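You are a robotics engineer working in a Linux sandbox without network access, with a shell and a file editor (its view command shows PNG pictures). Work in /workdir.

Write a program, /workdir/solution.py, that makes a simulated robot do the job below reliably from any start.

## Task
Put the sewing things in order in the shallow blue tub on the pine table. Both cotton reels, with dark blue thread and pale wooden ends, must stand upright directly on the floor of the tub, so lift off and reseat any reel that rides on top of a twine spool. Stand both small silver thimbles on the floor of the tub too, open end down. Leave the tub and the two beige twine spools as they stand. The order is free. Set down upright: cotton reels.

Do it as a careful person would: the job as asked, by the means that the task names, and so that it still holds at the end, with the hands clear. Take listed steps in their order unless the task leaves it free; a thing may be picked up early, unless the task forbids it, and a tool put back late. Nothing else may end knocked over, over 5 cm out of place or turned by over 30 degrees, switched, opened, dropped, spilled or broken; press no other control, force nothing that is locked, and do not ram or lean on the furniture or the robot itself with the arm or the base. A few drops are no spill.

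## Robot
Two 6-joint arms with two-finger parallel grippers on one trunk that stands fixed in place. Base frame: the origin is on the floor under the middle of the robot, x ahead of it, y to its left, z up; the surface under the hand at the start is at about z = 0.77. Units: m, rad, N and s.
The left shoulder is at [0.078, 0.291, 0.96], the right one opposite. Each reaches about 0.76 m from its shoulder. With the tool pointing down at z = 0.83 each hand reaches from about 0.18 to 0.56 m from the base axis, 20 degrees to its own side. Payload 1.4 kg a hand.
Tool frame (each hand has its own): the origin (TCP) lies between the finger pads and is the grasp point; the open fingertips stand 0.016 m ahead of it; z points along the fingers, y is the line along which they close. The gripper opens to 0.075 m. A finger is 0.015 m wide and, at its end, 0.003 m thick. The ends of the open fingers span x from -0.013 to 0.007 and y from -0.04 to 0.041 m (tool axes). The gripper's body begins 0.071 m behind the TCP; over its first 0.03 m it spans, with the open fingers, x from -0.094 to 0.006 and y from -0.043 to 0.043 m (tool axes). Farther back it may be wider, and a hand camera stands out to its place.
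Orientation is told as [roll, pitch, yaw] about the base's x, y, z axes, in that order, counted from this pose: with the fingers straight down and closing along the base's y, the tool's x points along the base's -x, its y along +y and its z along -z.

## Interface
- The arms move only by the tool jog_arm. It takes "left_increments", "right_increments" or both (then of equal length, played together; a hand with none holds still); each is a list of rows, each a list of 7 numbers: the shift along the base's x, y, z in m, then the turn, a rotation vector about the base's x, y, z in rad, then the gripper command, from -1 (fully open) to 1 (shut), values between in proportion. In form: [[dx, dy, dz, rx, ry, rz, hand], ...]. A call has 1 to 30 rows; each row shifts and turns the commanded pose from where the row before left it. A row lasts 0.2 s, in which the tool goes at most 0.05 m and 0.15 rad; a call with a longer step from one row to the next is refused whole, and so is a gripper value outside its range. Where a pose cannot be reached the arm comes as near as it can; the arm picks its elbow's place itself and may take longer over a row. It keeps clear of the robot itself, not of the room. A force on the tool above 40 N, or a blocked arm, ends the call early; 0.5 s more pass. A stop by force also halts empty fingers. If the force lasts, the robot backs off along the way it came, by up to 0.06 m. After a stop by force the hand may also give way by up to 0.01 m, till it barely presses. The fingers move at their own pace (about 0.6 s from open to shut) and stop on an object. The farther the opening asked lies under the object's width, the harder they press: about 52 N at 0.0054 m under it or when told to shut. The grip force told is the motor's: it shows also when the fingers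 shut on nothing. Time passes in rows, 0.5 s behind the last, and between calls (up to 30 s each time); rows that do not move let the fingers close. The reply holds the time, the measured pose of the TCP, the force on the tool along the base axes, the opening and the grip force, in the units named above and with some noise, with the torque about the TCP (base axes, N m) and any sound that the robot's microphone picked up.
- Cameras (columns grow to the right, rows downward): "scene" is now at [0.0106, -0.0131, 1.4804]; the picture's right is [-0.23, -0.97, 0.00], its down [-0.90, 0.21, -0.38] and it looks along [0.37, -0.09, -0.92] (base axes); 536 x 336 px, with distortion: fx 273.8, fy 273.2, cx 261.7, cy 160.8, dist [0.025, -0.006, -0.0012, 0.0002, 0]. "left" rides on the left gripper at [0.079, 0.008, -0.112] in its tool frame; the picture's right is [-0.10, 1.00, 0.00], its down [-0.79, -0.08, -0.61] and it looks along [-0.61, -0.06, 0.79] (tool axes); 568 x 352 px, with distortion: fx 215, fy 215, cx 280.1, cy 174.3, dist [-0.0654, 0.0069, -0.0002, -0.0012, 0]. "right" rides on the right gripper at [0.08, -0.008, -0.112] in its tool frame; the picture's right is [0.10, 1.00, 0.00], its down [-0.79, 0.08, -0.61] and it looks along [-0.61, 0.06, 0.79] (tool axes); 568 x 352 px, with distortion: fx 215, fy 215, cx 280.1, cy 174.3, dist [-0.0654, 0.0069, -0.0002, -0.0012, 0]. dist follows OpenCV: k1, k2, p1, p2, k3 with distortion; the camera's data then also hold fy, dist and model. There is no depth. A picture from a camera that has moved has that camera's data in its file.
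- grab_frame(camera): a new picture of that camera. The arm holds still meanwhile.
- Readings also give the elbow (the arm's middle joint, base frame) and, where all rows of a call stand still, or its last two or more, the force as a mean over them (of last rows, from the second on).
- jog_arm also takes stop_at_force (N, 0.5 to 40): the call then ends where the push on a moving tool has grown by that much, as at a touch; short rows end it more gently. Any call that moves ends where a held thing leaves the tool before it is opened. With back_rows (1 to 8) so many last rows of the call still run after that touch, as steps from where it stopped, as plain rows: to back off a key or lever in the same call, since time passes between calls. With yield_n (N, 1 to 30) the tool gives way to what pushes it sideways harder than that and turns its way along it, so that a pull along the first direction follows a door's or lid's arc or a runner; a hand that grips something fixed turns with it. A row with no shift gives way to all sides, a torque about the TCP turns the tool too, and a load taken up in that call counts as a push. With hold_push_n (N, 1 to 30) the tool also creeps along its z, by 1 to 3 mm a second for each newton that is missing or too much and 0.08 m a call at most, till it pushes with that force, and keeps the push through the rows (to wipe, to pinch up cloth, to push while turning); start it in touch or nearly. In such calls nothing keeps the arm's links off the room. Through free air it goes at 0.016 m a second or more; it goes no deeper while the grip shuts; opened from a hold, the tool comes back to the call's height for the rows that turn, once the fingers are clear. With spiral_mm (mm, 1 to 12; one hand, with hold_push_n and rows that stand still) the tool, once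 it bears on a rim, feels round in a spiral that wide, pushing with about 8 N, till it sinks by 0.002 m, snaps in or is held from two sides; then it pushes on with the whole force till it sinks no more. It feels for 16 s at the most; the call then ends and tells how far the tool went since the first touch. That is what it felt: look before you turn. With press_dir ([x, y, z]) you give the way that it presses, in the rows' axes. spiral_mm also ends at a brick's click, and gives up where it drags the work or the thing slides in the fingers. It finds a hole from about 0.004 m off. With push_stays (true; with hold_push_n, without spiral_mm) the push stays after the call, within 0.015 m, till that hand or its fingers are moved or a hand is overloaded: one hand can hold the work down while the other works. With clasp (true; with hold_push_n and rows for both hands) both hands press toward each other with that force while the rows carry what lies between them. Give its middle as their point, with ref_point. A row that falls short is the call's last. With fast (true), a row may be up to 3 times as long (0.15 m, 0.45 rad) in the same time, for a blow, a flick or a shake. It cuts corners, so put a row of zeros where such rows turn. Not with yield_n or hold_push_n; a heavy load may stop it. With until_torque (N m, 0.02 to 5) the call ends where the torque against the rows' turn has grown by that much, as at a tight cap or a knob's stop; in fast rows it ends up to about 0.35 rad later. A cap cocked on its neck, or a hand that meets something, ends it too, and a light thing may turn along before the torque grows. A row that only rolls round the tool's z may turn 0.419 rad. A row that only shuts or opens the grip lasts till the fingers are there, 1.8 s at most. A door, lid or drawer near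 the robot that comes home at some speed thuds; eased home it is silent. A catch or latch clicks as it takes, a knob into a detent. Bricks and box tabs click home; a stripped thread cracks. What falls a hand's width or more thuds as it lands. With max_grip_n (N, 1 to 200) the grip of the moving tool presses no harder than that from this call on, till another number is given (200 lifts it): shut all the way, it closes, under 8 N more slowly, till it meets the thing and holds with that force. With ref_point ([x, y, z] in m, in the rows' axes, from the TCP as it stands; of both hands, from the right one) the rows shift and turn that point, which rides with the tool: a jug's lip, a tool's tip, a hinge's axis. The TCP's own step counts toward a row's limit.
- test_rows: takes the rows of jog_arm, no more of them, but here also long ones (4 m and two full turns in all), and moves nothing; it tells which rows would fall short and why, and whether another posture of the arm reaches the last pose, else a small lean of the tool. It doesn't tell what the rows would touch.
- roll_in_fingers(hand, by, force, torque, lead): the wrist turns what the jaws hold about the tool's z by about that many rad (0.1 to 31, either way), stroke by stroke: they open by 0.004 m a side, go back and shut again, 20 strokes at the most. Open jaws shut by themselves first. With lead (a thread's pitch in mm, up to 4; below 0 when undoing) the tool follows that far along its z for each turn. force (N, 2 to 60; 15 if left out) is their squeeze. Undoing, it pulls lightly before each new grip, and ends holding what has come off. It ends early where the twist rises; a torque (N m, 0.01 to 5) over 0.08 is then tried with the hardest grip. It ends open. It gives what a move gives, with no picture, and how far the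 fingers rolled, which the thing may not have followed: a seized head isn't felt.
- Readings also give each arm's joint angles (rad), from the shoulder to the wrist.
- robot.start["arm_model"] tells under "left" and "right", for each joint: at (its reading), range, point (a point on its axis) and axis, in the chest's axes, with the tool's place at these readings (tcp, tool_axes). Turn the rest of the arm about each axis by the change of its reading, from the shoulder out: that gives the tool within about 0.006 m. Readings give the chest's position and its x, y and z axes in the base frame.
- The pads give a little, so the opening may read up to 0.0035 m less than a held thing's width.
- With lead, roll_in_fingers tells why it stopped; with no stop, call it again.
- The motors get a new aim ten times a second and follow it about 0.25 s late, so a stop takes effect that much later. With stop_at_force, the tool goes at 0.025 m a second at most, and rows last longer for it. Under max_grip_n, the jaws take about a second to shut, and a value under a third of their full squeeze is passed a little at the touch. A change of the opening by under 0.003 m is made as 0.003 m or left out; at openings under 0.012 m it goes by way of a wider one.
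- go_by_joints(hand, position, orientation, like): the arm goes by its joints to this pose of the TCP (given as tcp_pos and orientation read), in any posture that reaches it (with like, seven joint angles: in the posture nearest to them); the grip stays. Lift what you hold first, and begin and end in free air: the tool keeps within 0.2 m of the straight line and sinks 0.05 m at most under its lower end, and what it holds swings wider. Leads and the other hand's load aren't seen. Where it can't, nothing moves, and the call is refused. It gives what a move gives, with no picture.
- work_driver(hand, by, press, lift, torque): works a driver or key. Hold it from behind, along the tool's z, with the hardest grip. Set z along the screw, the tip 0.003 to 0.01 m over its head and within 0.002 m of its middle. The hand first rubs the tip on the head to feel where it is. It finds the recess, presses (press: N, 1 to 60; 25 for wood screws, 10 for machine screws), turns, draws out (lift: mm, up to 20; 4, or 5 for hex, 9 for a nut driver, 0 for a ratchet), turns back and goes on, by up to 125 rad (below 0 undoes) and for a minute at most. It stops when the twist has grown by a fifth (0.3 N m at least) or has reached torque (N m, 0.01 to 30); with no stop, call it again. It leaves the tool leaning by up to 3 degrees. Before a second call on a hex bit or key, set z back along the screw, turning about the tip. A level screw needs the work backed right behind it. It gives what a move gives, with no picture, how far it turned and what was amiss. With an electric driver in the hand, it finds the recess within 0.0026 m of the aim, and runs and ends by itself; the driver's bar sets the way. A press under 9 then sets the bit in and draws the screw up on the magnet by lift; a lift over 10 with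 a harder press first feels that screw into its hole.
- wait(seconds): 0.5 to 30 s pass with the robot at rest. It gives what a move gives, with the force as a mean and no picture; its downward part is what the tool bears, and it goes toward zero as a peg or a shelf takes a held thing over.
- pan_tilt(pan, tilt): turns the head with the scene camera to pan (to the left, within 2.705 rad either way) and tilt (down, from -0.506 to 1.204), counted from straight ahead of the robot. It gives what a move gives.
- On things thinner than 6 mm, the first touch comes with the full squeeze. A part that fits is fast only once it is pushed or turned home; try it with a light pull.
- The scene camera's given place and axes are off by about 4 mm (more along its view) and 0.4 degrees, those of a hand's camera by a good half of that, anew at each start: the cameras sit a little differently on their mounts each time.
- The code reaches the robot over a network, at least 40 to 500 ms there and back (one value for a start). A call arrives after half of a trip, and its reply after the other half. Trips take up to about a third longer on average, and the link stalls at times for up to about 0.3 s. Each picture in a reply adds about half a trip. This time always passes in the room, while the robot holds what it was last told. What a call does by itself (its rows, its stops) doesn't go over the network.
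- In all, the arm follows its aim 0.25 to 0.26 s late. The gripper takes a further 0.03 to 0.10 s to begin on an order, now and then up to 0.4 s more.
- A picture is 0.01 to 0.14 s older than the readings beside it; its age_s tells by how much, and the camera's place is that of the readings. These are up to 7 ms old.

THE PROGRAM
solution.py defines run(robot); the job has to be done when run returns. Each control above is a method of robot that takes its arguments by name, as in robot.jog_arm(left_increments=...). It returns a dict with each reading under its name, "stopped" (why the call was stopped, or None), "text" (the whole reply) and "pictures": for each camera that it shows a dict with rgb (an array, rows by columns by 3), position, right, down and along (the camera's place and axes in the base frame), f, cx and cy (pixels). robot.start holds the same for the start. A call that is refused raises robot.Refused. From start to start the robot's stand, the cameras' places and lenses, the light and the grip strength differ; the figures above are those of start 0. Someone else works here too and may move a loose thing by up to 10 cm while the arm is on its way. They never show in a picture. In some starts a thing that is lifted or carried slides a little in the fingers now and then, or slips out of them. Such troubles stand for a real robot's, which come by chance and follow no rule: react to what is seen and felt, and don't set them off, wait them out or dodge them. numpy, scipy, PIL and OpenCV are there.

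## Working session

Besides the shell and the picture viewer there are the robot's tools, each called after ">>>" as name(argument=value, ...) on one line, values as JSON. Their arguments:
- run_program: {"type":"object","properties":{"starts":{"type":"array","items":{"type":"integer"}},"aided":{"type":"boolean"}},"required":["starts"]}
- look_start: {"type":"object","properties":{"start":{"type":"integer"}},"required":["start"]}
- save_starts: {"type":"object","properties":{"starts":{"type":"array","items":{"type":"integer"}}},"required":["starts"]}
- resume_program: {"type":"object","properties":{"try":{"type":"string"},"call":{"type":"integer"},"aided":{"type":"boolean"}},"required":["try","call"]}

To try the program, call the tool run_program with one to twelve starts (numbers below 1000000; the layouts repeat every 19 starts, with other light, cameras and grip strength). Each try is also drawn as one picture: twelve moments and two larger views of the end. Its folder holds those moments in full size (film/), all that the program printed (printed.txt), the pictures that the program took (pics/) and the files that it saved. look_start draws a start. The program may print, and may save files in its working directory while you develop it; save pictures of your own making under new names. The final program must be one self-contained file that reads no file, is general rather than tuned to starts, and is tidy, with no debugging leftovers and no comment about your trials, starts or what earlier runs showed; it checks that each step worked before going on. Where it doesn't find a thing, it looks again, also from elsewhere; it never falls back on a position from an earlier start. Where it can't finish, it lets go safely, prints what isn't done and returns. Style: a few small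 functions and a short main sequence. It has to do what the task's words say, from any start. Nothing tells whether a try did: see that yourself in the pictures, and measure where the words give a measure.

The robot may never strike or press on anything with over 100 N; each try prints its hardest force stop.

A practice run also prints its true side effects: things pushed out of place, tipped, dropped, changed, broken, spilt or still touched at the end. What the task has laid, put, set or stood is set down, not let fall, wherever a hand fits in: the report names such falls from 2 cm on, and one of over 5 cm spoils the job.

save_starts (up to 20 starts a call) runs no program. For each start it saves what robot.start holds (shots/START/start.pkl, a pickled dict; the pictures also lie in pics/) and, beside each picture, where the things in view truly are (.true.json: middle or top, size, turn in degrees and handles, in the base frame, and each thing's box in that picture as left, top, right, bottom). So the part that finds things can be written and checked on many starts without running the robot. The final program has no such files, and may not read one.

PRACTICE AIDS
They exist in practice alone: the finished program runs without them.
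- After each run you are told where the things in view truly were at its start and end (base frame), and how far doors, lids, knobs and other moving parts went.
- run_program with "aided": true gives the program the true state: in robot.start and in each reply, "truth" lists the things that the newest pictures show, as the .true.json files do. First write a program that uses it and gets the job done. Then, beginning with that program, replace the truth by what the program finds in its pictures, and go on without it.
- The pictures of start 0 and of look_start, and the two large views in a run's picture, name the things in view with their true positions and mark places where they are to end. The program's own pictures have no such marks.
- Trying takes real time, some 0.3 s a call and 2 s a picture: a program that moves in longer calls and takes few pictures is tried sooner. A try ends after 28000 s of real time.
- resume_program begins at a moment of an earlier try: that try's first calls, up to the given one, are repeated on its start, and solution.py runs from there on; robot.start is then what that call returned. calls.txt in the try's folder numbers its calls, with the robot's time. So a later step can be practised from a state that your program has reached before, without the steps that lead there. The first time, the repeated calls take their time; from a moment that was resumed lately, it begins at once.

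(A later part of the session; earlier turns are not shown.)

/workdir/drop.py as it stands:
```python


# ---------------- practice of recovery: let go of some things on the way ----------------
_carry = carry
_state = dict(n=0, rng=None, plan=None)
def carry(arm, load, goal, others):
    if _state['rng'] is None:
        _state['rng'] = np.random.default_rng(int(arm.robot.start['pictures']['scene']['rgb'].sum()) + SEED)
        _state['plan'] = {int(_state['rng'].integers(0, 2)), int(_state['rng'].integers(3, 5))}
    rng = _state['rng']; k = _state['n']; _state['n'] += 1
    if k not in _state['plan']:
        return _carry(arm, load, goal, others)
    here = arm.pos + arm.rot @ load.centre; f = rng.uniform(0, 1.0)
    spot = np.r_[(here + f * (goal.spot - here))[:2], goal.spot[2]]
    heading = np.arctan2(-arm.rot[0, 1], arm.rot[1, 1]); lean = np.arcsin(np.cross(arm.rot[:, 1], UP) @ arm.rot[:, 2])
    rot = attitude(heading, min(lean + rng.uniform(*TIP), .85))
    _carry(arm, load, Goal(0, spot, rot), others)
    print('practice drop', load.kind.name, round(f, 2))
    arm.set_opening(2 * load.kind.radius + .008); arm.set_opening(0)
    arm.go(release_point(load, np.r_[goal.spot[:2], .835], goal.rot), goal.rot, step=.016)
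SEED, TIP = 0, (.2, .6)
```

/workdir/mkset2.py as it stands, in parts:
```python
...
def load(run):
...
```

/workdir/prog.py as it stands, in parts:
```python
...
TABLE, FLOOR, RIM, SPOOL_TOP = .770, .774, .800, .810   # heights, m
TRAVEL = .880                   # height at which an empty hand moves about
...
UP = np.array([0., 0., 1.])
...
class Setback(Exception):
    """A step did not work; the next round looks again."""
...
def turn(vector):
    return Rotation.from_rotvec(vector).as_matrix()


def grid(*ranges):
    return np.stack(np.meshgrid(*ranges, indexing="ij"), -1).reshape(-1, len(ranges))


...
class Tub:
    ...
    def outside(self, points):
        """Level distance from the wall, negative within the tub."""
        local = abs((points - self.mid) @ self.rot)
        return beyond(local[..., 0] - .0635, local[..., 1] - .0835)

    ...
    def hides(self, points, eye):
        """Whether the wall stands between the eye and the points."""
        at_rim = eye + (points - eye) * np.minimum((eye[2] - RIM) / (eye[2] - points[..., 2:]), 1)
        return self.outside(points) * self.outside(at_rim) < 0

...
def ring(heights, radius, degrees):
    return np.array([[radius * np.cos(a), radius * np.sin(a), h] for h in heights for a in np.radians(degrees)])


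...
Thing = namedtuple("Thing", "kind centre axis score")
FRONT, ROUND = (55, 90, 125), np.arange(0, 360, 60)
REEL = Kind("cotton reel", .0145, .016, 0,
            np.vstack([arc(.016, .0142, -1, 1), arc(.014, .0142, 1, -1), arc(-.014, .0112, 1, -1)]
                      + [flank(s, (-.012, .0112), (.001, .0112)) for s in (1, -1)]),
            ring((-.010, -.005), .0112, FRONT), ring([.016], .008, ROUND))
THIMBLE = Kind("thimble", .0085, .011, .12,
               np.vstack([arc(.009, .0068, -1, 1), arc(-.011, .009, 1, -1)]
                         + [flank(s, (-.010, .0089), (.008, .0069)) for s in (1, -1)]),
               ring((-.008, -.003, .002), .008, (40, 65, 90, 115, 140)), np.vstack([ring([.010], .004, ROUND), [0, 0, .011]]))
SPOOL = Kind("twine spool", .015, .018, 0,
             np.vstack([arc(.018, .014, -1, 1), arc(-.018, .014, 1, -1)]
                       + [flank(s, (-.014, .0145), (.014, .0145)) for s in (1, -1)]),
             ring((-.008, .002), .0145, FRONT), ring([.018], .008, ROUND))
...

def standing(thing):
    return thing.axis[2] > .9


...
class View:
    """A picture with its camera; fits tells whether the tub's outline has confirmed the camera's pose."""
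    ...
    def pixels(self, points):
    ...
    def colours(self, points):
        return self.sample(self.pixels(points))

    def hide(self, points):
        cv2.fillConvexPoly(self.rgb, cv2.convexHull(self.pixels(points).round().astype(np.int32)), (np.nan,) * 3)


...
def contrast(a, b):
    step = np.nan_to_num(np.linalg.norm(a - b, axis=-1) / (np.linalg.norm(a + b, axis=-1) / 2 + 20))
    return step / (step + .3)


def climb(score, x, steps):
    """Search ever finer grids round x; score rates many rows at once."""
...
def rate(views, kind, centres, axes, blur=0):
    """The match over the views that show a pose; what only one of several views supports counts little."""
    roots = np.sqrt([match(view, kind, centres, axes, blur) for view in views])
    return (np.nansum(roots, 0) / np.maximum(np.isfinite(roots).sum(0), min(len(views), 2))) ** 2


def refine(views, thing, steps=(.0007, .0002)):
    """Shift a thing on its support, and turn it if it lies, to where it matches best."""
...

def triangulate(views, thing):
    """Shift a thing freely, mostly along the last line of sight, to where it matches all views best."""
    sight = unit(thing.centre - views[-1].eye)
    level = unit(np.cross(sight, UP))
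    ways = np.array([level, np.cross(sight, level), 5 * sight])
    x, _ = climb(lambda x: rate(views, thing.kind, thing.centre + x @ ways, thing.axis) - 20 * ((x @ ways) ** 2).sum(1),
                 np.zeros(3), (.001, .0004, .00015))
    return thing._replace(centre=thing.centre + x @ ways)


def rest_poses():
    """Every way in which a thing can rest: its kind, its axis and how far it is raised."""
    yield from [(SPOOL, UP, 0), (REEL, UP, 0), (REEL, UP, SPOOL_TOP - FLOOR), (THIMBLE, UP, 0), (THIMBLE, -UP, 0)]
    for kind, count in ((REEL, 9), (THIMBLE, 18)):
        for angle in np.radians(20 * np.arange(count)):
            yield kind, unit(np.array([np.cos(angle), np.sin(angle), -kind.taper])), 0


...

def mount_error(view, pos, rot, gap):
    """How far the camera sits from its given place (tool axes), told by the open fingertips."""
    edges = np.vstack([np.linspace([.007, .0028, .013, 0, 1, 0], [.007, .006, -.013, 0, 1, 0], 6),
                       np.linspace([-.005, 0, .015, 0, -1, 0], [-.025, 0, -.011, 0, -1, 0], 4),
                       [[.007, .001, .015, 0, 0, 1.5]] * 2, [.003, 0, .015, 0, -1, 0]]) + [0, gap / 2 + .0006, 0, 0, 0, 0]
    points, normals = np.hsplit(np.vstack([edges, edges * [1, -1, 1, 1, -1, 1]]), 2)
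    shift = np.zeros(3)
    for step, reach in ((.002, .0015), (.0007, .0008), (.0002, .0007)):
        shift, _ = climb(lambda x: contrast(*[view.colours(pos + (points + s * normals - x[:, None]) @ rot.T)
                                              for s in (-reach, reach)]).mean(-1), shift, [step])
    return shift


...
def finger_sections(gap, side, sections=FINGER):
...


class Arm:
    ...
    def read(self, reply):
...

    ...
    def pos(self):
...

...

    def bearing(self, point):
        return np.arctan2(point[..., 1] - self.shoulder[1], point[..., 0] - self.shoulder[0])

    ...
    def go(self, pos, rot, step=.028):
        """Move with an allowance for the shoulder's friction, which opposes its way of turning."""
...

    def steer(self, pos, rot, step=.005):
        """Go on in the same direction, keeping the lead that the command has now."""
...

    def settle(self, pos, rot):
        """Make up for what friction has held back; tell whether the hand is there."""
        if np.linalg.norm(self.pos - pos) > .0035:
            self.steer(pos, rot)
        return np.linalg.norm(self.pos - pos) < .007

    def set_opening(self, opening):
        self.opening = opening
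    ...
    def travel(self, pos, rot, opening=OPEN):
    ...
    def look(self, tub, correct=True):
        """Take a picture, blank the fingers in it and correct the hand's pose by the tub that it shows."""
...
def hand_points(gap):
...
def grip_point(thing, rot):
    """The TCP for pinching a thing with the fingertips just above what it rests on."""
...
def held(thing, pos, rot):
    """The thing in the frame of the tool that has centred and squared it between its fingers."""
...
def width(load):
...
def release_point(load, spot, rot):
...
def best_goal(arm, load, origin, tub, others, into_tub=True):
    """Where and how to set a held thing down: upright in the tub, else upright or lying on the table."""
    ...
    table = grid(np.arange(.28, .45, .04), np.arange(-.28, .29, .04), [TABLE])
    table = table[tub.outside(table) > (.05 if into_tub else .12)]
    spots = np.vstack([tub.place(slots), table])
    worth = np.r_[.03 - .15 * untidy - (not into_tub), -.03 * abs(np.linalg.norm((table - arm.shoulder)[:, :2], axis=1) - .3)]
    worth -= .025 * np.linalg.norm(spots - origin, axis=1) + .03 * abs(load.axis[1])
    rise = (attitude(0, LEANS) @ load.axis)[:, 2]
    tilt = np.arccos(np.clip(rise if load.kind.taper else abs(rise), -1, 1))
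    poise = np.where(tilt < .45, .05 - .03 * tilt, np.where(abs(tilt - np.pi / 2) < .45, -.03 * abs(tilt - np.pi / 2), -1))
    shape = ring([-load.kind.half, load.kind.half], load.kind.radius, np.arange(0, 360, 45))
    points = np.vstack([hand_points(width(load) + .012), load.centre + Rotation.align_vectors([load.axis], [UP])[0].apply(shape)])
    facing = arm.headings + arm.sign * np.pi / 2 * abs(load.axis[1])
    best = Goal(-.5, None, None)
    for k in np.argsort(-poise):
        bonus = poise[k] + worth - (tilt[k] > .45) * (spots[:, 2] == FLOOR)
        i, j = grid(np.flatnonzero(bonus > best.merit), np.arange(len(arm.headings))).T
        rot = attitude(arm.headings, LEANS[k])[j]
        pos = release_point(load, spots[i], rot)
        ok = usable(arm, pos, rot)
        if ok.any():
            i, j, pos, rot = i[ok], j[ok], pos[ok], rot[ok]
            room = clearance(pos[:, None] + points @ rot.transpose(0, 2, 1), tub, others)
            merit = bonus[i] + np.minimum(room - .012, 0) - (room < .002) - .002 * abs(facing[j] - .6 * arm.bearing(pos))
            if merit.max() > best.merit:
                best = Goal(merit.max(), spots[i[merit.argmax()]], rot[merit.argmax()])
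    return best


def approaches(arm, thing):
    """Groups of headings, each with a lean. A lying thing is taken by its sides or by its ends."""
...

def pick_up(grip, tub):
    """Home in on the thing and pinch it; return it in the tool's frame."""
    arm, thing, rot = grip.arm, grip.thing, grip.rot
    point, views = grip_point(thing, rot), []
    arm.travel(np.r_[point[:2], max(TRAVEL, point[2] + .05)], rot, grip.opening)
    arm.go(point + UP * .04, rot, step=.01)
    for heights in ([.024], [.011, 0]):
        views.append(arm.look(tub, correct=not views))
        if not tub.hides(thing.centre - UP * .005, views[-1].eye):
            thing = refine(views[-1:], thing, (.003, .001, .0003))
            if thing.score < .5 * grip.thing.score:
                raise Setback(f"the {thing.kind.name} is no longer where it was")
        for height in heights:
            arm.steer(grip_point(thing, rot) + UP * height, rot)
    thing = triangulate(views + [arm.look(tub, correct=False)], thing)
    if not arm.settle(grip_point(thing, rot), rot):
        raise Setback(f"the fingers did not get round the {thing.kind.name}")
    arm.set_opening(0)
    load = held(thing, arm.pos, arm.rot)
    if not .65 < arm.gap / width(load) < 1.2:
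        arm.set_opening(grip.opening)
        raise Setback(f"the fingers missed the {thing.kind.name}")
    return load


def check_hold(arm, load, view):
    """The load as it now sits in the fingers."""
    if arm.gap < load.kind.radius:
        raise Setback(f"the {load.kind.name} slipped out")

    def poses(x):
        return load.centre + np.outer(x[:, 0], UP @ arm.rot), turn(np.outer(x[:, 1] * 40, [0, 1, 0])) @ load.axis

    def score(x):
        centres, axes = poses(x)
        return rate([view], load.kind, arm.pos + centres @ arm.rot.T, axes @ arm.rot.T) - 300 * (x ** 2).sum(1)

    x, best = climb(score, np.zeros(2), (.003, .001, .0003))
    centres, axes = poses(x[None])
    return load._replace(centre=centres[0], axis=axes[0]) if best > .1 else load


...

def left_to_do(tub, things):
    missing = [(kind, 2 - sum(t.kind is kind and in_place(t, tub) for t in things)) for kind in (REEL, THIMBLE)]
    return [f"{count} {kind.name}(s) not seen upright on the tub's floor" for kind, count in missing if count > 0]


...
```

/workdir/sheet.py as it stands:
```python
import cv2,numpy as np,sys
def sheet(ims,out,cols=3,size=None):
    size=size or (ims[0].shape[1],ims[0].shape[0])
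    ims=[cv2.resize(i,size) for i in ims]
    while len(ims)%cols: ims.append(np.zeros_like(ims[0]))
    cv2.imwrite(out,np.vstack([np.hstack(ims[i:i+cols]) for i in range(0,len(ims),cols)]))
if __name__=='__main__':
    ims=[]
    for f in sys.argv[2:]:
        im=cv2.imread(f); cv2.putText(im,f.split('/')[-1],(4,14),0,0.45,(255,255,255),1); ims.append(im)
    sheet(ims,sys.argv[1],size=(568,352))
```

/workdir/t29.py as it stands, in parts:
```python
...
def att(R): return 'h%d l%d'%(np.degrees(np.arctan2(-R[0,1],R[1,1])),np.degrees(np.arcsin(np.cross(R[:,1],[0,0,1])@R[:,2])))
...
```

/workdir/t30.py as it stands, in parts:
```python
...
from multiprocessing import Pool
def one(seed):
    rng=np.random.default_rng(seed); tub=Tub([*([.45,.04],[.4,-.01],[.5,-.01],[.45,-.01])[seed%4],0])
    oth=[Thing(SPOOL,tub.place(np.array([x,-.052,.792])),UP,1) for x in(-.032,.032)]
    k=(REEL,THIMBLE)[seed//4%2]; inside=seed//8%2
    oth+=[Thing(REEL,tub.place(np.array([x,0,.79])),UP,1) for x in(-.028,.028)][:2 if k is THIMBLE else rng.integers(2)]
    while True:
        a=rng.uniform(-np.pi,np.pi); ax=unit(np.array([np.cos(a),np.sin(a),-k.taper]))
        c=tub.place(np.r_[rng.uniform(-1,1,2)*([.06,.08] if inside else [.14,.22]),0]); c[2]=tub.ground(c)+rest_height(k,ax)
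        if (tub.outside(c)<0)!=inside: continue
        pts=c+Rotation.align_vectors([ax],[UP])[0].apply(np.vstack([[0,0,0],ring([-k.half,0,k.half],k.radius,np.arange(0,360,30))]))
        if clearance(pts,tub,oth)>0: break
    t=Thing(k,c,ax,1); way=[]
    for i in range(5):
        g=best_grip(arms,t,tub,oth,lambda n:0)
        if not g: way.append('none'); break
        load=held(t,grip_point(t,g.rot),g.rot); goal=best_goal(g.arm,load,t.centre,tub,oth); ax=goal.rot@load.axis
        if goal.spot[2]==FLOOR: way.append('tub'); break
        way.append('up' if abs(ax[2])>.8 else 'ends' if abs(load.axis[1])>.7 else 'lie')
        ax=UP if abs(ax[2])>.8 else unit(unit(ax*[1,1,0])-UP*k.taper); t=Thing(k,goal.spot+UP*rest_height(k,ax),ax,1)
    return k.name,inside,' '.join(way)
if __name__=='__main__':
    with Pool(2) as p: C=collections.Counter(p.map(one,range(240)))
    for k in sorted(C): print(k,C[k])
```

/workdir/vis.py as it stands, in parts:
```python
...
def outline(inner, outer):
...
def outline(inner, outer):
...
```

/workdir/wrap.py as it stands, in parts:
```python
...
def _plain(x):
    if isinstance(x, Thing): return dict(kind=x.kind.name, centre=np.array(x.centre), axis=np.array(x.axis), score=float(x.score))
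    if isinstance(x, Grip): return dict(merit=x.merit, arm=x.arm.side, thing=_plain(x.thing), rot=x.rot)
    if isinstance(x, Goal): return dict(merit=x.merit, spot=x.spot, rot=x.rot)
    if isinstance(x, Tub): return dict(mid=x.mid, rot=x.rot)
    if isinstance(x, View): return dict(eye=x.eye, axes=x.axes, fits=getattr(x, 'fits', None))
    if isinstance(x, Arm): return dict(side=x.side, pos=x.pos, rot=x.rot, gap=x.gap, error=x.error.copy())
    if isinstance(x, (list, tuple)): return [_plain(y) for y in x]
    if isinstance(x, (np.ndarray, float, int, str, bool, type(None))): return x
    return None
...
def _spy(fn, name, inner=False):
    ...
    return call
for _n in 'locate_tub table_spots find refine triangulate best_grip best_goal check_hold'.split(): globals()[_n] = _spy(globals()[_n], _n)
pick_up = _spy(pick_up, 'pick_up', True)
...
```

```bash
cd /workdir && cat > t36.py <<'E'
"""floor check on logged set-down views: free goals against spots that overlap a thing"""
import pickle,numpy as np,sys,glob,os,cv2,copy
import prog as P
from prog import *
np.set_printoptions(suppress=True,precision=2,linewidth=200)
KIND={k.name:k for k in(REEL,THIMBLE,SPOOL)}
def th(t): return Thing(KIND[t['kind']],t['centre'],t['axis'],t['score'])
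def cases(pats):
  for run in sorted(sum([glob.glob(a) for a in pats],[])):
    if not os.path.exists(run+'/log.pkl'): continue
    L=pickle.load(open(run+'/log.pkl','rb')); call=0; first=False
    for n,kw,r in L:
        if n not in('note','start'): call+=1
        if n=='grab_frame': pic=r['pictures'][kw['camera']]
        if n!='note': continue
        nm=kw['name'];A=kw['args']
        if nm=='best_goal' and r['spot'] is not None:
            goal=r; first=True; i=[k for k,a in enumerate(A) if isinstance(a,dict) and 'mid' in a][0]; t=A[i]; others=[th(x) for x in A[i+1]]
        if nm=='check_hold' and first:
            first=False
            if goal['spot'][2]!=FLOOR: continue
            yield dict(run=run[5:],call=call,pic=pic,arm=A[0],load=r,eye=A[2]['eye'],axes=A[2]['axes'],tub=[*t['mid'][:2],np.arctan2(t['rot'][1,0],t['rot'][0,0])],spot=goal['spot'],others=[(o.kind.name,o.centre,o.axis) for o in others])
if __name__=='__main__':
    C=list(cases(sys.argv[1:])); print(len(C)); pickle.dump(C,open('floor.pkl','wb'))
E
python3 t36.py 'runs/01[01568]_*'
cat > t37.py <<'E'
from t36 import *
from sheet import sheet
C=pickle.load(open('floor.pkl','rb'))
def hull(t,margin):
    shape=ring([-t.kind.half,t.kind.half+margin],t.kind.radius+margin,np.arange(0,360,45))
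    return t.centre+Rotation.align_vectors([t.axis],[UP])[0].apply(shape)
def mk(c,skip=None):
    tub=Tub(c['tub']); v=View(c['pic'],tub); v.eye,v.axes=c['eye'],c['axes']; a=c['arm']
    for side in (1,-1):
        sec=a['pos']+finger_sections(a['gap'],side)@a['rot'].T
        for pair in zip(sec,sec[1:]): v.hide(np.vstack(pair))
    l=th(c['load']); l=l._replace(centre=a['pos']+a['rot']@l.centre,axis=a['rot']@l.axis)
    for i,t in enumerate([Thing(KIND[k],p,ax,1) for k,p,ax in c['others']]+[l]):
        if i!=skip: v.hide(hull(t,.005))
    return v,tub,l
def rough(v,tub,spot,radius):
    off=grid(*[np.arange(-radius,radius,.001)]*2,[0]); pts=spot+off[np.linalg.norm(off,axis=1)<radius]
    ok=(tub.outside(pts)<-.009)&(tub.outside(v.eye+(pts-v.eye)*(v.eye[2]-RIM)/(v.eye[2]-FLOOR))<-.005)
    pts=pts[None]
    step=np.max([contrast(v.colours(pts+d),v.colours(pts-d))[0] for d in np.eye(3)[:2]*.0012],0)*ok
    return np.sort(step)[-20],ok.mean()
if __name__=='__main__':
    rng=np.random.default_rng(0); neg=[];pos={'cotton reel':[],'thimble':[]};ims=[]
    for c in C:
        v,tub,l=mk(c); s,vis=rough(v,tub,c['spot'],l.kind.radius+.008); neg.append((s,c['run'],c['call'],vis,c))
        for i,(k,p,ax) in enumerate(c['others']):
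            if k in pos and tub.outside(p)<0 and p[2]<.8:
                v,tub,l=mk(c,i)
                if np.isfinite(v.colours((p+ring([-.01,.01],.008,ROUND))[None])).all():
                    for a in rng.uniform(0,6.3,6):
                        sp=np.r_[p[:2],FLOOR]+(KIND[k].radius+l.kind.radius)*np.array([np.cos(a),np.sin(a),0])
                        if tub.outside(sp)<-.025: pos[k].append(rough(v,tub,sp,l.kind.radius+.008)[0])
    neg.sort(key=lambda n:-n[0]); print('free',np.percentile([n[0] for n in neg],[50,90,97,100]))
    for k in pos: print(k,len(pos[k]),np.percentile(pos[k],[0,5,10,25,50]))
    for n in neg[:6]:
        print(n[:4]); c=n[4]; v,tub,l=mk(c); im=c['pic']['rgb'][:,:,::-1].copy(); im[np.isnan(v.rgb[...,0])]//=2; im=cv2.resize(im,None,fx=2,fy=2)
        q=v.pixels(c['spot']+ring([0],l.kind.radius+.008,np.arange(0,360,10)))*2; cv2.polylines(im,[np.int32(q)],True,(0,255,0),1); ims.append(im[:420,280:860])
    sheet(ims,'view/a.png',cols=3)
E
python3 t37.py
```

```text
99
free [0.17 0.29 0.34 0.43]
cotton reel 310 [0.   0.5  0.52 0.57 0.62]
thimble 32 [0.27 0.3  0.34 0.45 0.62]
(np.float32(0.43186194), '015_start18', 98, np.float64(1.0))
(np.float32(0.39564842), '018_start110', 98, np.float64(1.0))
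(np.float32(0.3742524), '011_start19', 177, np.float64(0.9457547169811321))
(np.float32(0.33767745), '018_start110', 107, np.float64(1.0))
(np.float32(0.32703546), '011_start18', 127, np.float64(1.0))
(np.float32(0.31644073), '015_start18', 142, np.float64(1.0))
```

View /workdir/view/a.png

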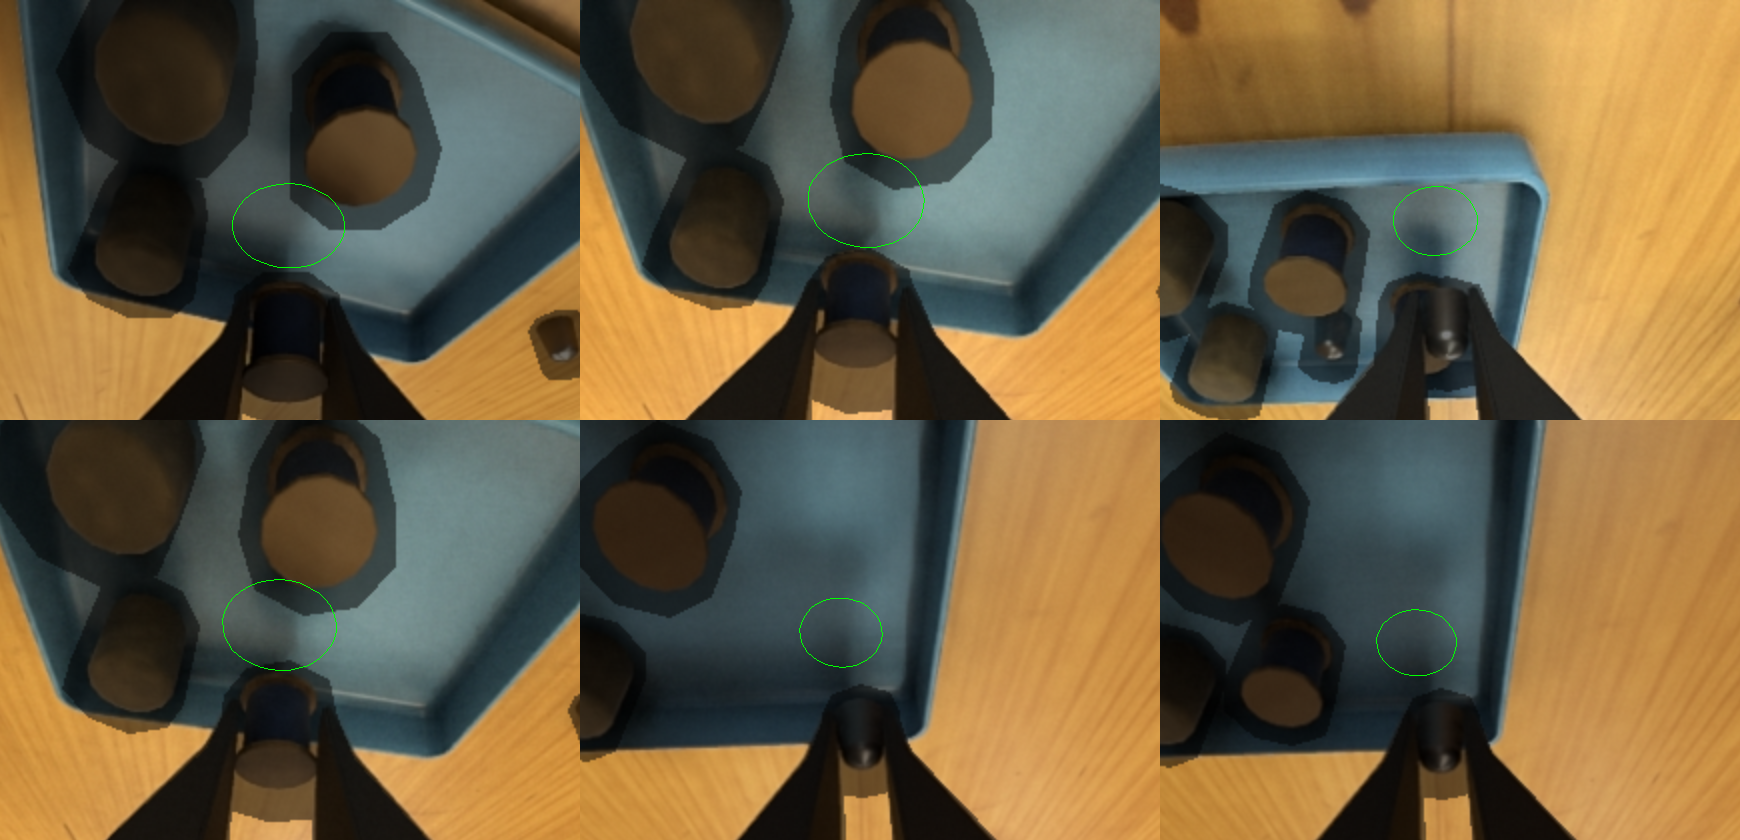

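```bash
cd /workdir && python3 - <<'E'
s=open('t37.py').read()
a=s.index('def rough'); b=s.index("if __name__")
s=s[:a]+'''D=float(sys.argv[1]); N=int(sys.argv[2]); 
def rough(v,tub,spot,radius):
    off=grid(*[np.arange(-radius,radius,.001)]*2,[0]); pts=spot+off[np.linalg.norm(off,axis=1)<radius]
    ok=(tub.outside(pts)<-.015)&(tub.outside(v.eye+(pts-v.eye)*(v.eye[2]-RIM)/(v.eye[2]-FLOOR))<-.008)
    c=v.colours(pts[None])[0]; m=v.colours(pts[:,None]+ring([0],D,ROUND)).mean(1)
    step=contrast(c,m)*ok
    return np.sort(step)[-N],ok.mean()
'''+s[b:]
open('t37.py','w').write(s)
E
for a in ".002 10" ".003 10" ".004 10"; do python3 t37.py $a | head -3; done; python3 t37.py .003 10 | tail -6
```

```text
free [0.05 0.09 0.1  0.12]
cotton reel 310 [0.   0.24 0.26 0.31 0.36]
thimble 32 [0.16 0.16 0.2  0.26 0.39]
free [0.08 0.12 0.16 0.19]
cotton reel 310 [0.   0.34 0.37 0.41 0.46]
thimble 32 [0.22 0.23 0.27 0.36 0.5 ]
free [0.1  0.16 0.21 0.26]
cotton reel 310 [0.   0.4  0.44 0.47 0.51]
thimble 32 [0.28 0.3  0.35 0.43 0.57]
(np.float32(0.19117616), '015_start18', 98, np.float64(0.9854060913705583))
(np.float32(0.18008031), '018_start110', 98, np.float64(0.9854060913705583))
(np.float32(0.17868309), '011_start19', 177, np.float64(0.8608490566037735))
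(np.float32(0.16212), '015_start18', 142, np.float64(1.0))
(np.float32(0.14082976), '018_start117', 98, np.float64(0.9854060913705583))
(np.float32(0.13748625), '011_start18', 127, np.float64(1.0))
```

```bash
cd /workdir && python3 - <<'E'
s=open('prog.py').read()
def rep(a,b,n=1):
    global s
    assert s.count(a)==n,(a,s.count(a)); s=s.replace(a,b)
a=s.index('def triangulate'); b=s.index('def rest_poses'); s=s[:a]+s[b:]
rep('''def standing(thing):''','''def outline(thing, margin=0):
    """Points round both ends of a thing."""
    half, radius = thing.kind.half + margin, thing.kind.radius + margin
    rings = ring([-half, half], radius, np.arange(0, 360, 45))
    return thing.centre + Rotation.align_vectors([thing.axis], [UP])[0].apply(rings)


def standing(thing):''')
rep('''def mount_error(''','''def floor_is_bare(view, spot, radius, known):
    """Whether the tub's floor round a spot shows no sharp marks, apart from the known things."""
    for thing in known:
        view.hide(outline(thing, .005))
    offsets = grid(*[np.arange(-radius, radius, .001)] * 2, [0])
    points = spot + offsets[np.linalg.norm(offsets, axis=1) < radius]
    marks = contrast(view.colours(points[None])[0], view.colours(points[:, None] + ring([0], .002, ROUND)).mean(1)) > .15
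    return np.sum(marks & (view.tub.outside(points) < -.015) & ~view.tub.hides(points - UP * .012, view.eye)) < 10


def mount_error(''')
rep('''    shape = ring([-load.kind.half, load.kind.half], load.kind.radius, np.arange(0, 360, 45))
    points = np.vstack([hand_points(width(load) + .012), load.centre + Rotation.align_vectors([load.axis], [UP])[0].apply(shape)])
    facing = arm.headings + arm.sign * np.pi / 2 * abs(load.axis[1])
''','''    points = np.vstack([hand_points(width(load) + .012), outline(load)])
''')
rep('''            merit = bonus[i] + np.minimum(room - .012, 0) - (room < .002) - .002 * abs(facing[j] - .6 * arm.bearing(pos))
''','''            merit = bonus[i] + np.minimum(room - .012, 0) - (room < .002)
            if tilt[k] < .45:
                merit -= .002 * abs(arm.headings[j] - .6 * arm.bearing(pos))
            else:   # A lying thing is easiest to raise with its top toward the robot.
                back = -(rot @ load.axis)[:, 0]
                merit -= .02 * (1 - (back if load.kind.taper else abs(back)))
''')
a=s.index('def pick_up'); b=s.index('def check_hold')
s=s[:a]+'''def pick_up(grip, tub):
    """Home in on the thing and pinch it; return it in the tool's frame."""
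    arm, thing, rot = grip.arm, grip.thing, grip.rot
    point = grip_point(thing, rot)
    arm.travel(np.r_[point[:2], max(TRAVEL, point[2] + .05)], rot, grip.opening)
    arm.go(point + UP * .04, rot, step=.01)
    for stage, heights in enumerate(([.024], [.011, 0], [])):
        view = arm.look(tub, correct=stage == 0)
        seen = refine([view], thing, (.003, .001, .0003))
        if seen.score > .5 * grip.thing.score:
            thing = seen
        elif heights and not tub.hides(thing.centre - UP * .005, view.eye):
            raise Setback(f"the {thing.kind.name} is no longer where it was")
        for height in heights:
            arm.steer(grip_point(thing, rot) + UP * height, rot)
    if not arm.settle(grip_point(thing, rot), rot):
        raise Setback(f"the fingers did not get round the {thing.kind.name}")
    arm.set_opening(0)
    load = held(thing, arm.pos, arm.rot)
    if not .65 < arm.gap / width(load) < 1.2:
        arm.set_opening(grip.opening)
        raise Setback(f"the fingers missed the {thing.kind.name}")
    return load


'''+s[b:]
open('prog.py','w').write(s)
E
sed -i 's/ triangulate / /' wrap.py
sed -i 's/range(240)/range(int(sys.argv[1]))/' t30.py; time python3 t30.py 128
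```

```text
('cotton reel', 0, 'ends tub') 2
('cotton reel', 0, 'ends up tub') 1
('cotton reel', 0, 'lie up tub') 1
('cotton reel', 0, 'none') 1
('cotton reel', 0, 'tub') 18
('cotton reel', 0, 'up tub') 9
('cotton reel', 1, 'ends tub') 4
('cotton reel', 1, 'ends up tub') 2
('cotton reel', 1, 'lie up tub') 1
('cotton reel', 1, 'none') 6
('cotton reel', 1, 'tub') 14
('cotton reel', 1, 'up tub') 5
('thimble', 0, 'ends lie lie lie lie') 1
('thimble', 0, 'ends tub') 2
('thimble', 0, 'ends up tub') 1
('thimble', 0, 'lie lie lie lie lie') 1
('thimble', 0, 'lie tub') 5
('thimble', 0, 'lie up tub') 8
('thimble', 0, 'none') 2
('thimble', 0, 'tub') 5
('thimble', 0, 'up tub') 7
('thimble', 1, 'ends lie lie lie lie') 1
('thimble', 1, 'lie lie lie lie lie') 11
('thimble', 1, 'lie tub') 2
('thimble', 1, 'lie up tub') 5
('thimble', 1, 'none') 13
real	3m49.309s
user	6m51.509s
sys	0m7.531s
```

```bash
cd /workdir && python3 - <<'E'
s=open('t30.py').read()
s=s.replace("def one(seed):","def one(seed,verbose=False):").replace("        if goal.spot[2]==FLOOR: way","        if verbose: print('  ',t.centre,'cap%d'%np.degrees(np.arctan2(t.axis[1],t.axis[0])),g.arm.side,att(g.rot),'->',goal.spot,att(goal.rot),ax,'%.3f %.3f'%(g.merit,goal.merit))\n        if goal.spot[2]==FLOOR: way")
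open('t30.py','w').write(s)
E
python3 - <<'E'
import sys; sys.path.insert(0,'/workdir')
import os; os.chdir('/workdir')
from t30 import *
for seed in (12,13,14,15,28,29,30,31,44,45,46,47): print(seed,one(seed,True))
E
```

```text
12 ('thimble', 1, 'none')
   [0.443 0.04  0.782] cap131 left h-48 l35 -> [0.36 0.16 0.77] h5 l30 [-0.996 -0.087 -0.032] -0.043 -0.009
   [0.36  0.16  0.778] cap-175 left h4 l45 -> [0.358 0.028 0.774] h35 l-30 [-0.305 -0.213  0.928] 0.033 0.053
13 ('thimble', 1, 'lie tub')
   [0.483 0.022 0.782] cap119 left h-60 l35 -> [0.36 0.12 0.77] h5 l30 [-0.996 -0.087 -0.032] -0.045 -0.010
   [0.36  0.12  0.778] cap-175 left h4 l45 -> [0.32 0.16 0.77] h35 l-35 [-0.237 -0.166  0.957] 0.015 0.036
   [0.32  0.16  0.781] cap0 left h-15 l14 -> [0.472 0.04  0.774] h5 l14 [ 0. -0.  1.] 0.060 0.074
14 ('thimble', 1, 'lie up tub')
   [0.484 0.045 0.782] cap171 left h-8 l14 -> [0.32 0.12 0.77] h5 l10 [-0.996 -0.087 -0.032] -0.037 -0.009
   [0.32  0.12  0.778] cap-175 left h4 l14 -> [0.32 0.12 0.77] h5 l10 [-0.996 -0.087 -0.032] -0.022 -0.005
   [0.32  0.12  0.778] cap-175 left h4 l14 -> [0.32 0.12 0.77] h5 l10 [-0.996 -0.087 -0.032] -0.022 -0.005
   [0.32  0.12  0.778] cap-175 left h4 l14 -> [0.32 0.12 0.77] h5 l10 [-0.996 -0.087 -0.032] -0.022 -0.005
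   [0.32  0.12  0.778] cap-175 left h4 l14 -> [0.32 0.12 0.77] h5 l10 [-0.996 -0.087 -0.032] -0.022 -0.005
15 ('thimble', 1, 'lie lie lie lie lie')
28 ('thimble', 1, 'none')
   [ 0.399 -0.046  0.782] cap-64 right h115 l0 -> [ 0.28 -0.08  0.77] h-4 l-5 [-0.996  0.087 -0.032] -0.044 -0.008
   [ 0.28  -0.08   0.778] cap175 right h-4 l-5 -> [ 0.28 -0.08  0.77] h-5 l-10 [-0.996  0.087 -0.032] -0.024 -0.005
   [ 0.28  -0.08   0.778] cap175 right h-4 l-5 -> [ 0.28 -0.08  0.77] h-5 l-10 [-0.996  0.087 -0.032] -0.024 -0.005
   [ 0.28  -0.08   0.778] cap175 right h-4 l-5 -> [ 0.28 -0.08  0.77] h-5 l-10 [-0.996  0.087 -0.032] -0.024 -0.005
   [ 0.28  -0.08   0.778] cap175 right h-4 l-5 -> [ 0.28 -0.08  0.77] h-5 l-10 [-0.996  0.087 -0.032] -0.024 -0.005
29 ('thimble', 1, 'lie lie lie lie lie')
30 ('thimble', 1, 'none')
   [0.491 0.054 0.782] cap-173 left h6 l30 -> [0.36 0.16 0.77] h5 l25 [-0.996 -0.087 -0.032] -0.046 -0.010
   [0.36  0.16  0.778] cap-175 left h4 l45 -> [0.436 0.015 0.774] h54 l-30 [-0.213 -0.305  0.928] 0.028 0.048
31 ('thimble', 1, 'lie tub')
   [0.409 0.097 0.782] cap168 left h-11 l14 -> [0.32 0.12 0.77] h5 l10 [-0.996 -0.087 -0.032] -0.034 -0.007
   [0.32  0.12  0.778] cap-175 left h4 l14 -> [0.32 0.12 0.77] h5 l10 [-0.996 -0.087 -0.032] -0.022 -0.005
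   [0.32  0.12  0.778] cap-175 left h4 l14 -> [0.32 0.12 0.77] h5 l10 [-0.996 -0.087 -0.032] -0.022 -0.005
   [0.32  0.12  0.778] cap-175 left h4 l14 -> [0.32 0.12 0.77] h5 l10 [-0.996 -0.087 -0.032] -0.022 -0.005
   [0.32  0.12  0.778] cap-175 left h4 l14 -> [0.32 0.12 0.77] h5 l10 [-0.996 -0.087 -0.032] -0.022 -0.005
44 ('thimble', 1, 'lie lie lie lie lie')
   [0.403 0.032 0.782] cap26 left h26 l14 -> [0.28 0.08 0.77] h-115 l20 [-0.422 -0.906 -0.032] -0.040 -0.019
   [0.28  0.08  0.778] cap-115 left h-115 l-35 -> [0.28 0.08 0.77] h-65 l45 [ 0.122 -0.263  0.957] 0.013 0.037
   [0.28  0.08  0.781] cap0 left h-55 l14 -> [0.372 0.04  0.774] h5 l14 [ 0. -0.  1.] 0.061 0.076
45 ('thimble', 1, 'lie up tub')
46 ('thimble', 1, 'none')
   [0.48  0.037 0.782] cap-115 right h64 l25 -> [ 0.32 -0.12  0.77] h-5 l20 [-0.996  0.087 -0.032] -0.040 -0.010
   [ 0.32  -0.12   0.778] cap175 right h-4 l14 -> [ 0.32 -0.12  0.77] h-5 l10 [-0.996  0.087 -0.032] -0.022 -0.005
   [ 0.32  -0.12   0.778] cap175 right h-4 l14 -> [ 0.32 -0.12  0.77] h-5 l10 [-0.996  0.087 -0.032] -0.022 -0.005
   [ 0.32  -0.12   0.778] cap175 right h-4 l14 -> [ 0.32 -0.12  0.77] h-5 l10 [-0.996  0.087 -0.032] -0.022 -0.005
   [ 0.32  -0.12   0.778] cap175 right h-4 l14 -> [ 0.32 -0.12  0.77] h-5 l10 [-0.996  0.087 -0.032] -0.022 -0.005
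47 ('thimble', 1, 'lie lie lie lie lie')
```

```bash
cd /workdir && python3 - <<'E'
s=open('prog.py').read()
def rep(a,b,n=1):
    global s
    assert s.count(a)==n,(a,s.count(a)); s=s.replace(a,b)
rep('''            else:   # A lying thing is easiest to raise with its top toward the robot.
                back = -(rot @ load.axis)[:, 0]
                merit -= .02 * (1 - (back if load.kind.taper else abs(back)))
''','''            else:   # A lying thing is easiest to raise with its top toward the robot and room for the hand behind it.
                back = -(rot @ load.axis)[:, 0]
                merit -= .02 * (1 - (back if load.kind.taper else abs(back))) + .02 * (spots[i, 0] < .35)
''')
open('prog.py','w').write(s)
E
time python3 t30.py 192
```

```text
('cotton reel', 0, 'ends tub') 2
('cotton reel', 0, 'ends up tub') 2
('cotton reel', 0, 'lie tub') 1
('cotton reel', 0, 'none') 1
('cotton reel', 0, 'tub') 29
('cotton reel', 0, 'up tub') 13
('cotton reel', 1, 'ends tub') 8
('cotton reel', 1, 'ends up tub') 2
('cotton reel', 1, 'lie tub') 1
('cotton reel', 1, 'none') 7
('cotton reel', 1, 'tub') 21
('cotton reel', 1, 'up tub') 9
('thimble', 0, 'ends tub') 2
('thimble', 0, 'ends up tub') 2
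('thimble', 0, 'lie tub') 9
('thimble', 0, 'lie up tub') 11
('thimble', 0, 'none') 5
('thimble', 0, 'tub') 7
('thimble', 0, 'up tub') 12
('thimble', 1, 'ends tub') 1
('thimble', 1, 'ends up tub') 1
('thimble', 1, 'lie tub') 19
('thimble', 1, 'lie up tub') 8
('thimble', 1, 'none') 19
real	4m6.320s
user	7m45.713s
sys	0m10.298s
```

```bash
cd /workdir && python3 - <<'E'
s=open('prog.py').read()
def rep(a,b,n=1):
    global s
    assert s.count(a)==n,(a,s.count(a)); s=s.replace(a,b)
rep('''        if np.linalg.norm(self.pos - pos) > .0035:
            self.steer(pos, rot)
        return''','''        for tolerance in (.0035, .006):
            if np.linalg.norm(self.pos - pos) > tolerance:
                self.steer(pos, rot)
        return''')
rep('''    def bearing(self, point):''','''    def in_room(self, load):
        return load._replace(centre=self.pos + self.rot @ load.centre, axis=self.rot @ load.axis)

    def bearing(self, point):''')
a=s.index('def check_hold'); b=s.index('def left_to_do')
s=s[:a]+'''def check_hold(arm, load):
    if arm.gap < load.kind.radius:
        raise Setback(f"the {load.kind.name} slipped out")


def as_held(arm, load, view):
    """The load as it now sits in the fingers, where it may have slid or tilted."""
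    def poses(x):
        return load.centre + np.outer(x[:, 0], UP @ arm.rot), turn(np.outer(x[:, 1] * 40, [0, 1, 0])) @ load.axis

    def score(x):
        centres, axes = poses(x)
        return rate([view], load.kind, arm.pos + centres @ arm.rot.T, axes @ arm.rot.T) - 300 * (x ** 2).sum(1)

    x, best = climb(score, np.zeros(2), (.003, .001, .0003))
    centres, axes = poses(x[None])
    return load._replace(centre=centres[0], axis=axes[0]) if best > .1 else load


def carry(arm, load, goal, others):
    """Lift the load just clear of the rim and the other things and bring it over the goal."""
    def to_lift():
        return height - outline(arm.in_room(load))[:, 2].min()

    height = .011 + max([SPOOL_TOP] + [t.centre[2] + t.kind.half for t in others])
    height += .008 * (abs(arm.rot[2] - goal.rot[2]).max() > .3)
    arm.go(arm.pos + UP * to_lift(), arm.rot, step=.01)
    if to_lift() > .003:
        arm.steer(arm.pos + UP * to_lift(), arm.rot)
    check_hold(arm, load)
    arm.go(release_point(load, np.r_[goal.spot[:2], height], goal.rot), goal.rot, step=.016)


def lower(arm, load, goal, tub, others):
    """Bring the load down onto the goal, watching the tub, the goal and the load on the way."""
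    in_tub = goal.spot[2] == FLOOR
    arm.go(release_point(load, goal.spot + UP * .036, goal.rot), goal.rot, step=.006)
    for stage, heights in enumerate(([.022], [.009, .0005])):
        view = arm.look(tub)
        check_hold(arm, load)
        load = as_held(arm, load, view)
        if in_tub and not view.fits:
            raise Setback("the tub is not where it should be")
        if in_tub and stage == 0 and not floor_is_bare(view, goal.spot, arm.in_room(load), others):
            raise Setback("the chosen spot is not free")
        for height in heights:
            point = release_point(load, goal.spot + UP * height, goal.rot)
            arm.steer(point, goal.rot)
    if not arm.settle(np.r_[arm.pos[:2], point[2]], goal.rot):
        raise Setback(f"the {load.kind.name} did not get down")


def set_down(arm, load, tub, others):
    """Put the load in the tub or, failing that, on the table; let go and tell where it is."""
    for into_tub in (True, True, True, False, False):
        goal = best_goal(arm, load, arm.pos, tub, others, into_tub)
        if goal.spot is None:
            continue
        try:
            carry(arm, load, goal, others)
            lower(arm, load, goal, tub, others)
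            break
        except Setback as setback:
            check_hold(arm, load)
            print("Choosing another spot:", setback)
            others = others + [Thing(REEL, goal.spot + UP * REEL.half, UP, 0)]
    arm.set_opening(width(load) + .011)
    return arm.in_room(load).centre


'''+s[b:]
rep('''def floor_is_bare(view, spot, radius, known):
    """Whether the tub's floor round a spot shows no sharp marks, apart from the known things."""
    for thing in known:
        view.hide(outline(thing, .005))
''','''def floor_is_bare(view, spot, load, others):
    """Whether the tub's floor shows no sharp marks where the load is to stand, known things apart."""
    for thing in others + [load]:
        view.hide(outline(thing, .005))
    radius = load.kind.radius + .008
''')
open('prog.py','w').write(s)
w=open('wrap.py').read()
w=w.replace("best_goal check_hold'.split(): globals()[_n] = _spy(globals()[_n], _n)","best_goal floor_is_bare'.split(): globals()[_n] = _spy(globals()[_n], _n)\nas_held = _spy(as_held, 'check_hold')")
w=w.replace("if isinstance(x, (np.ndarray, float,","if isinstance(x, (np.ndarray, np.bool_, float,")
open('wrap.py','w').write(w)
E
python3 -c "import prog" && cat prog.py wrap.py drop.py > solution.py; df -h /workdir | tail -1; du -sh runs
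```

```text
/dev/vda        252G  8.4G   73G  11% /
5.9G	runs
```

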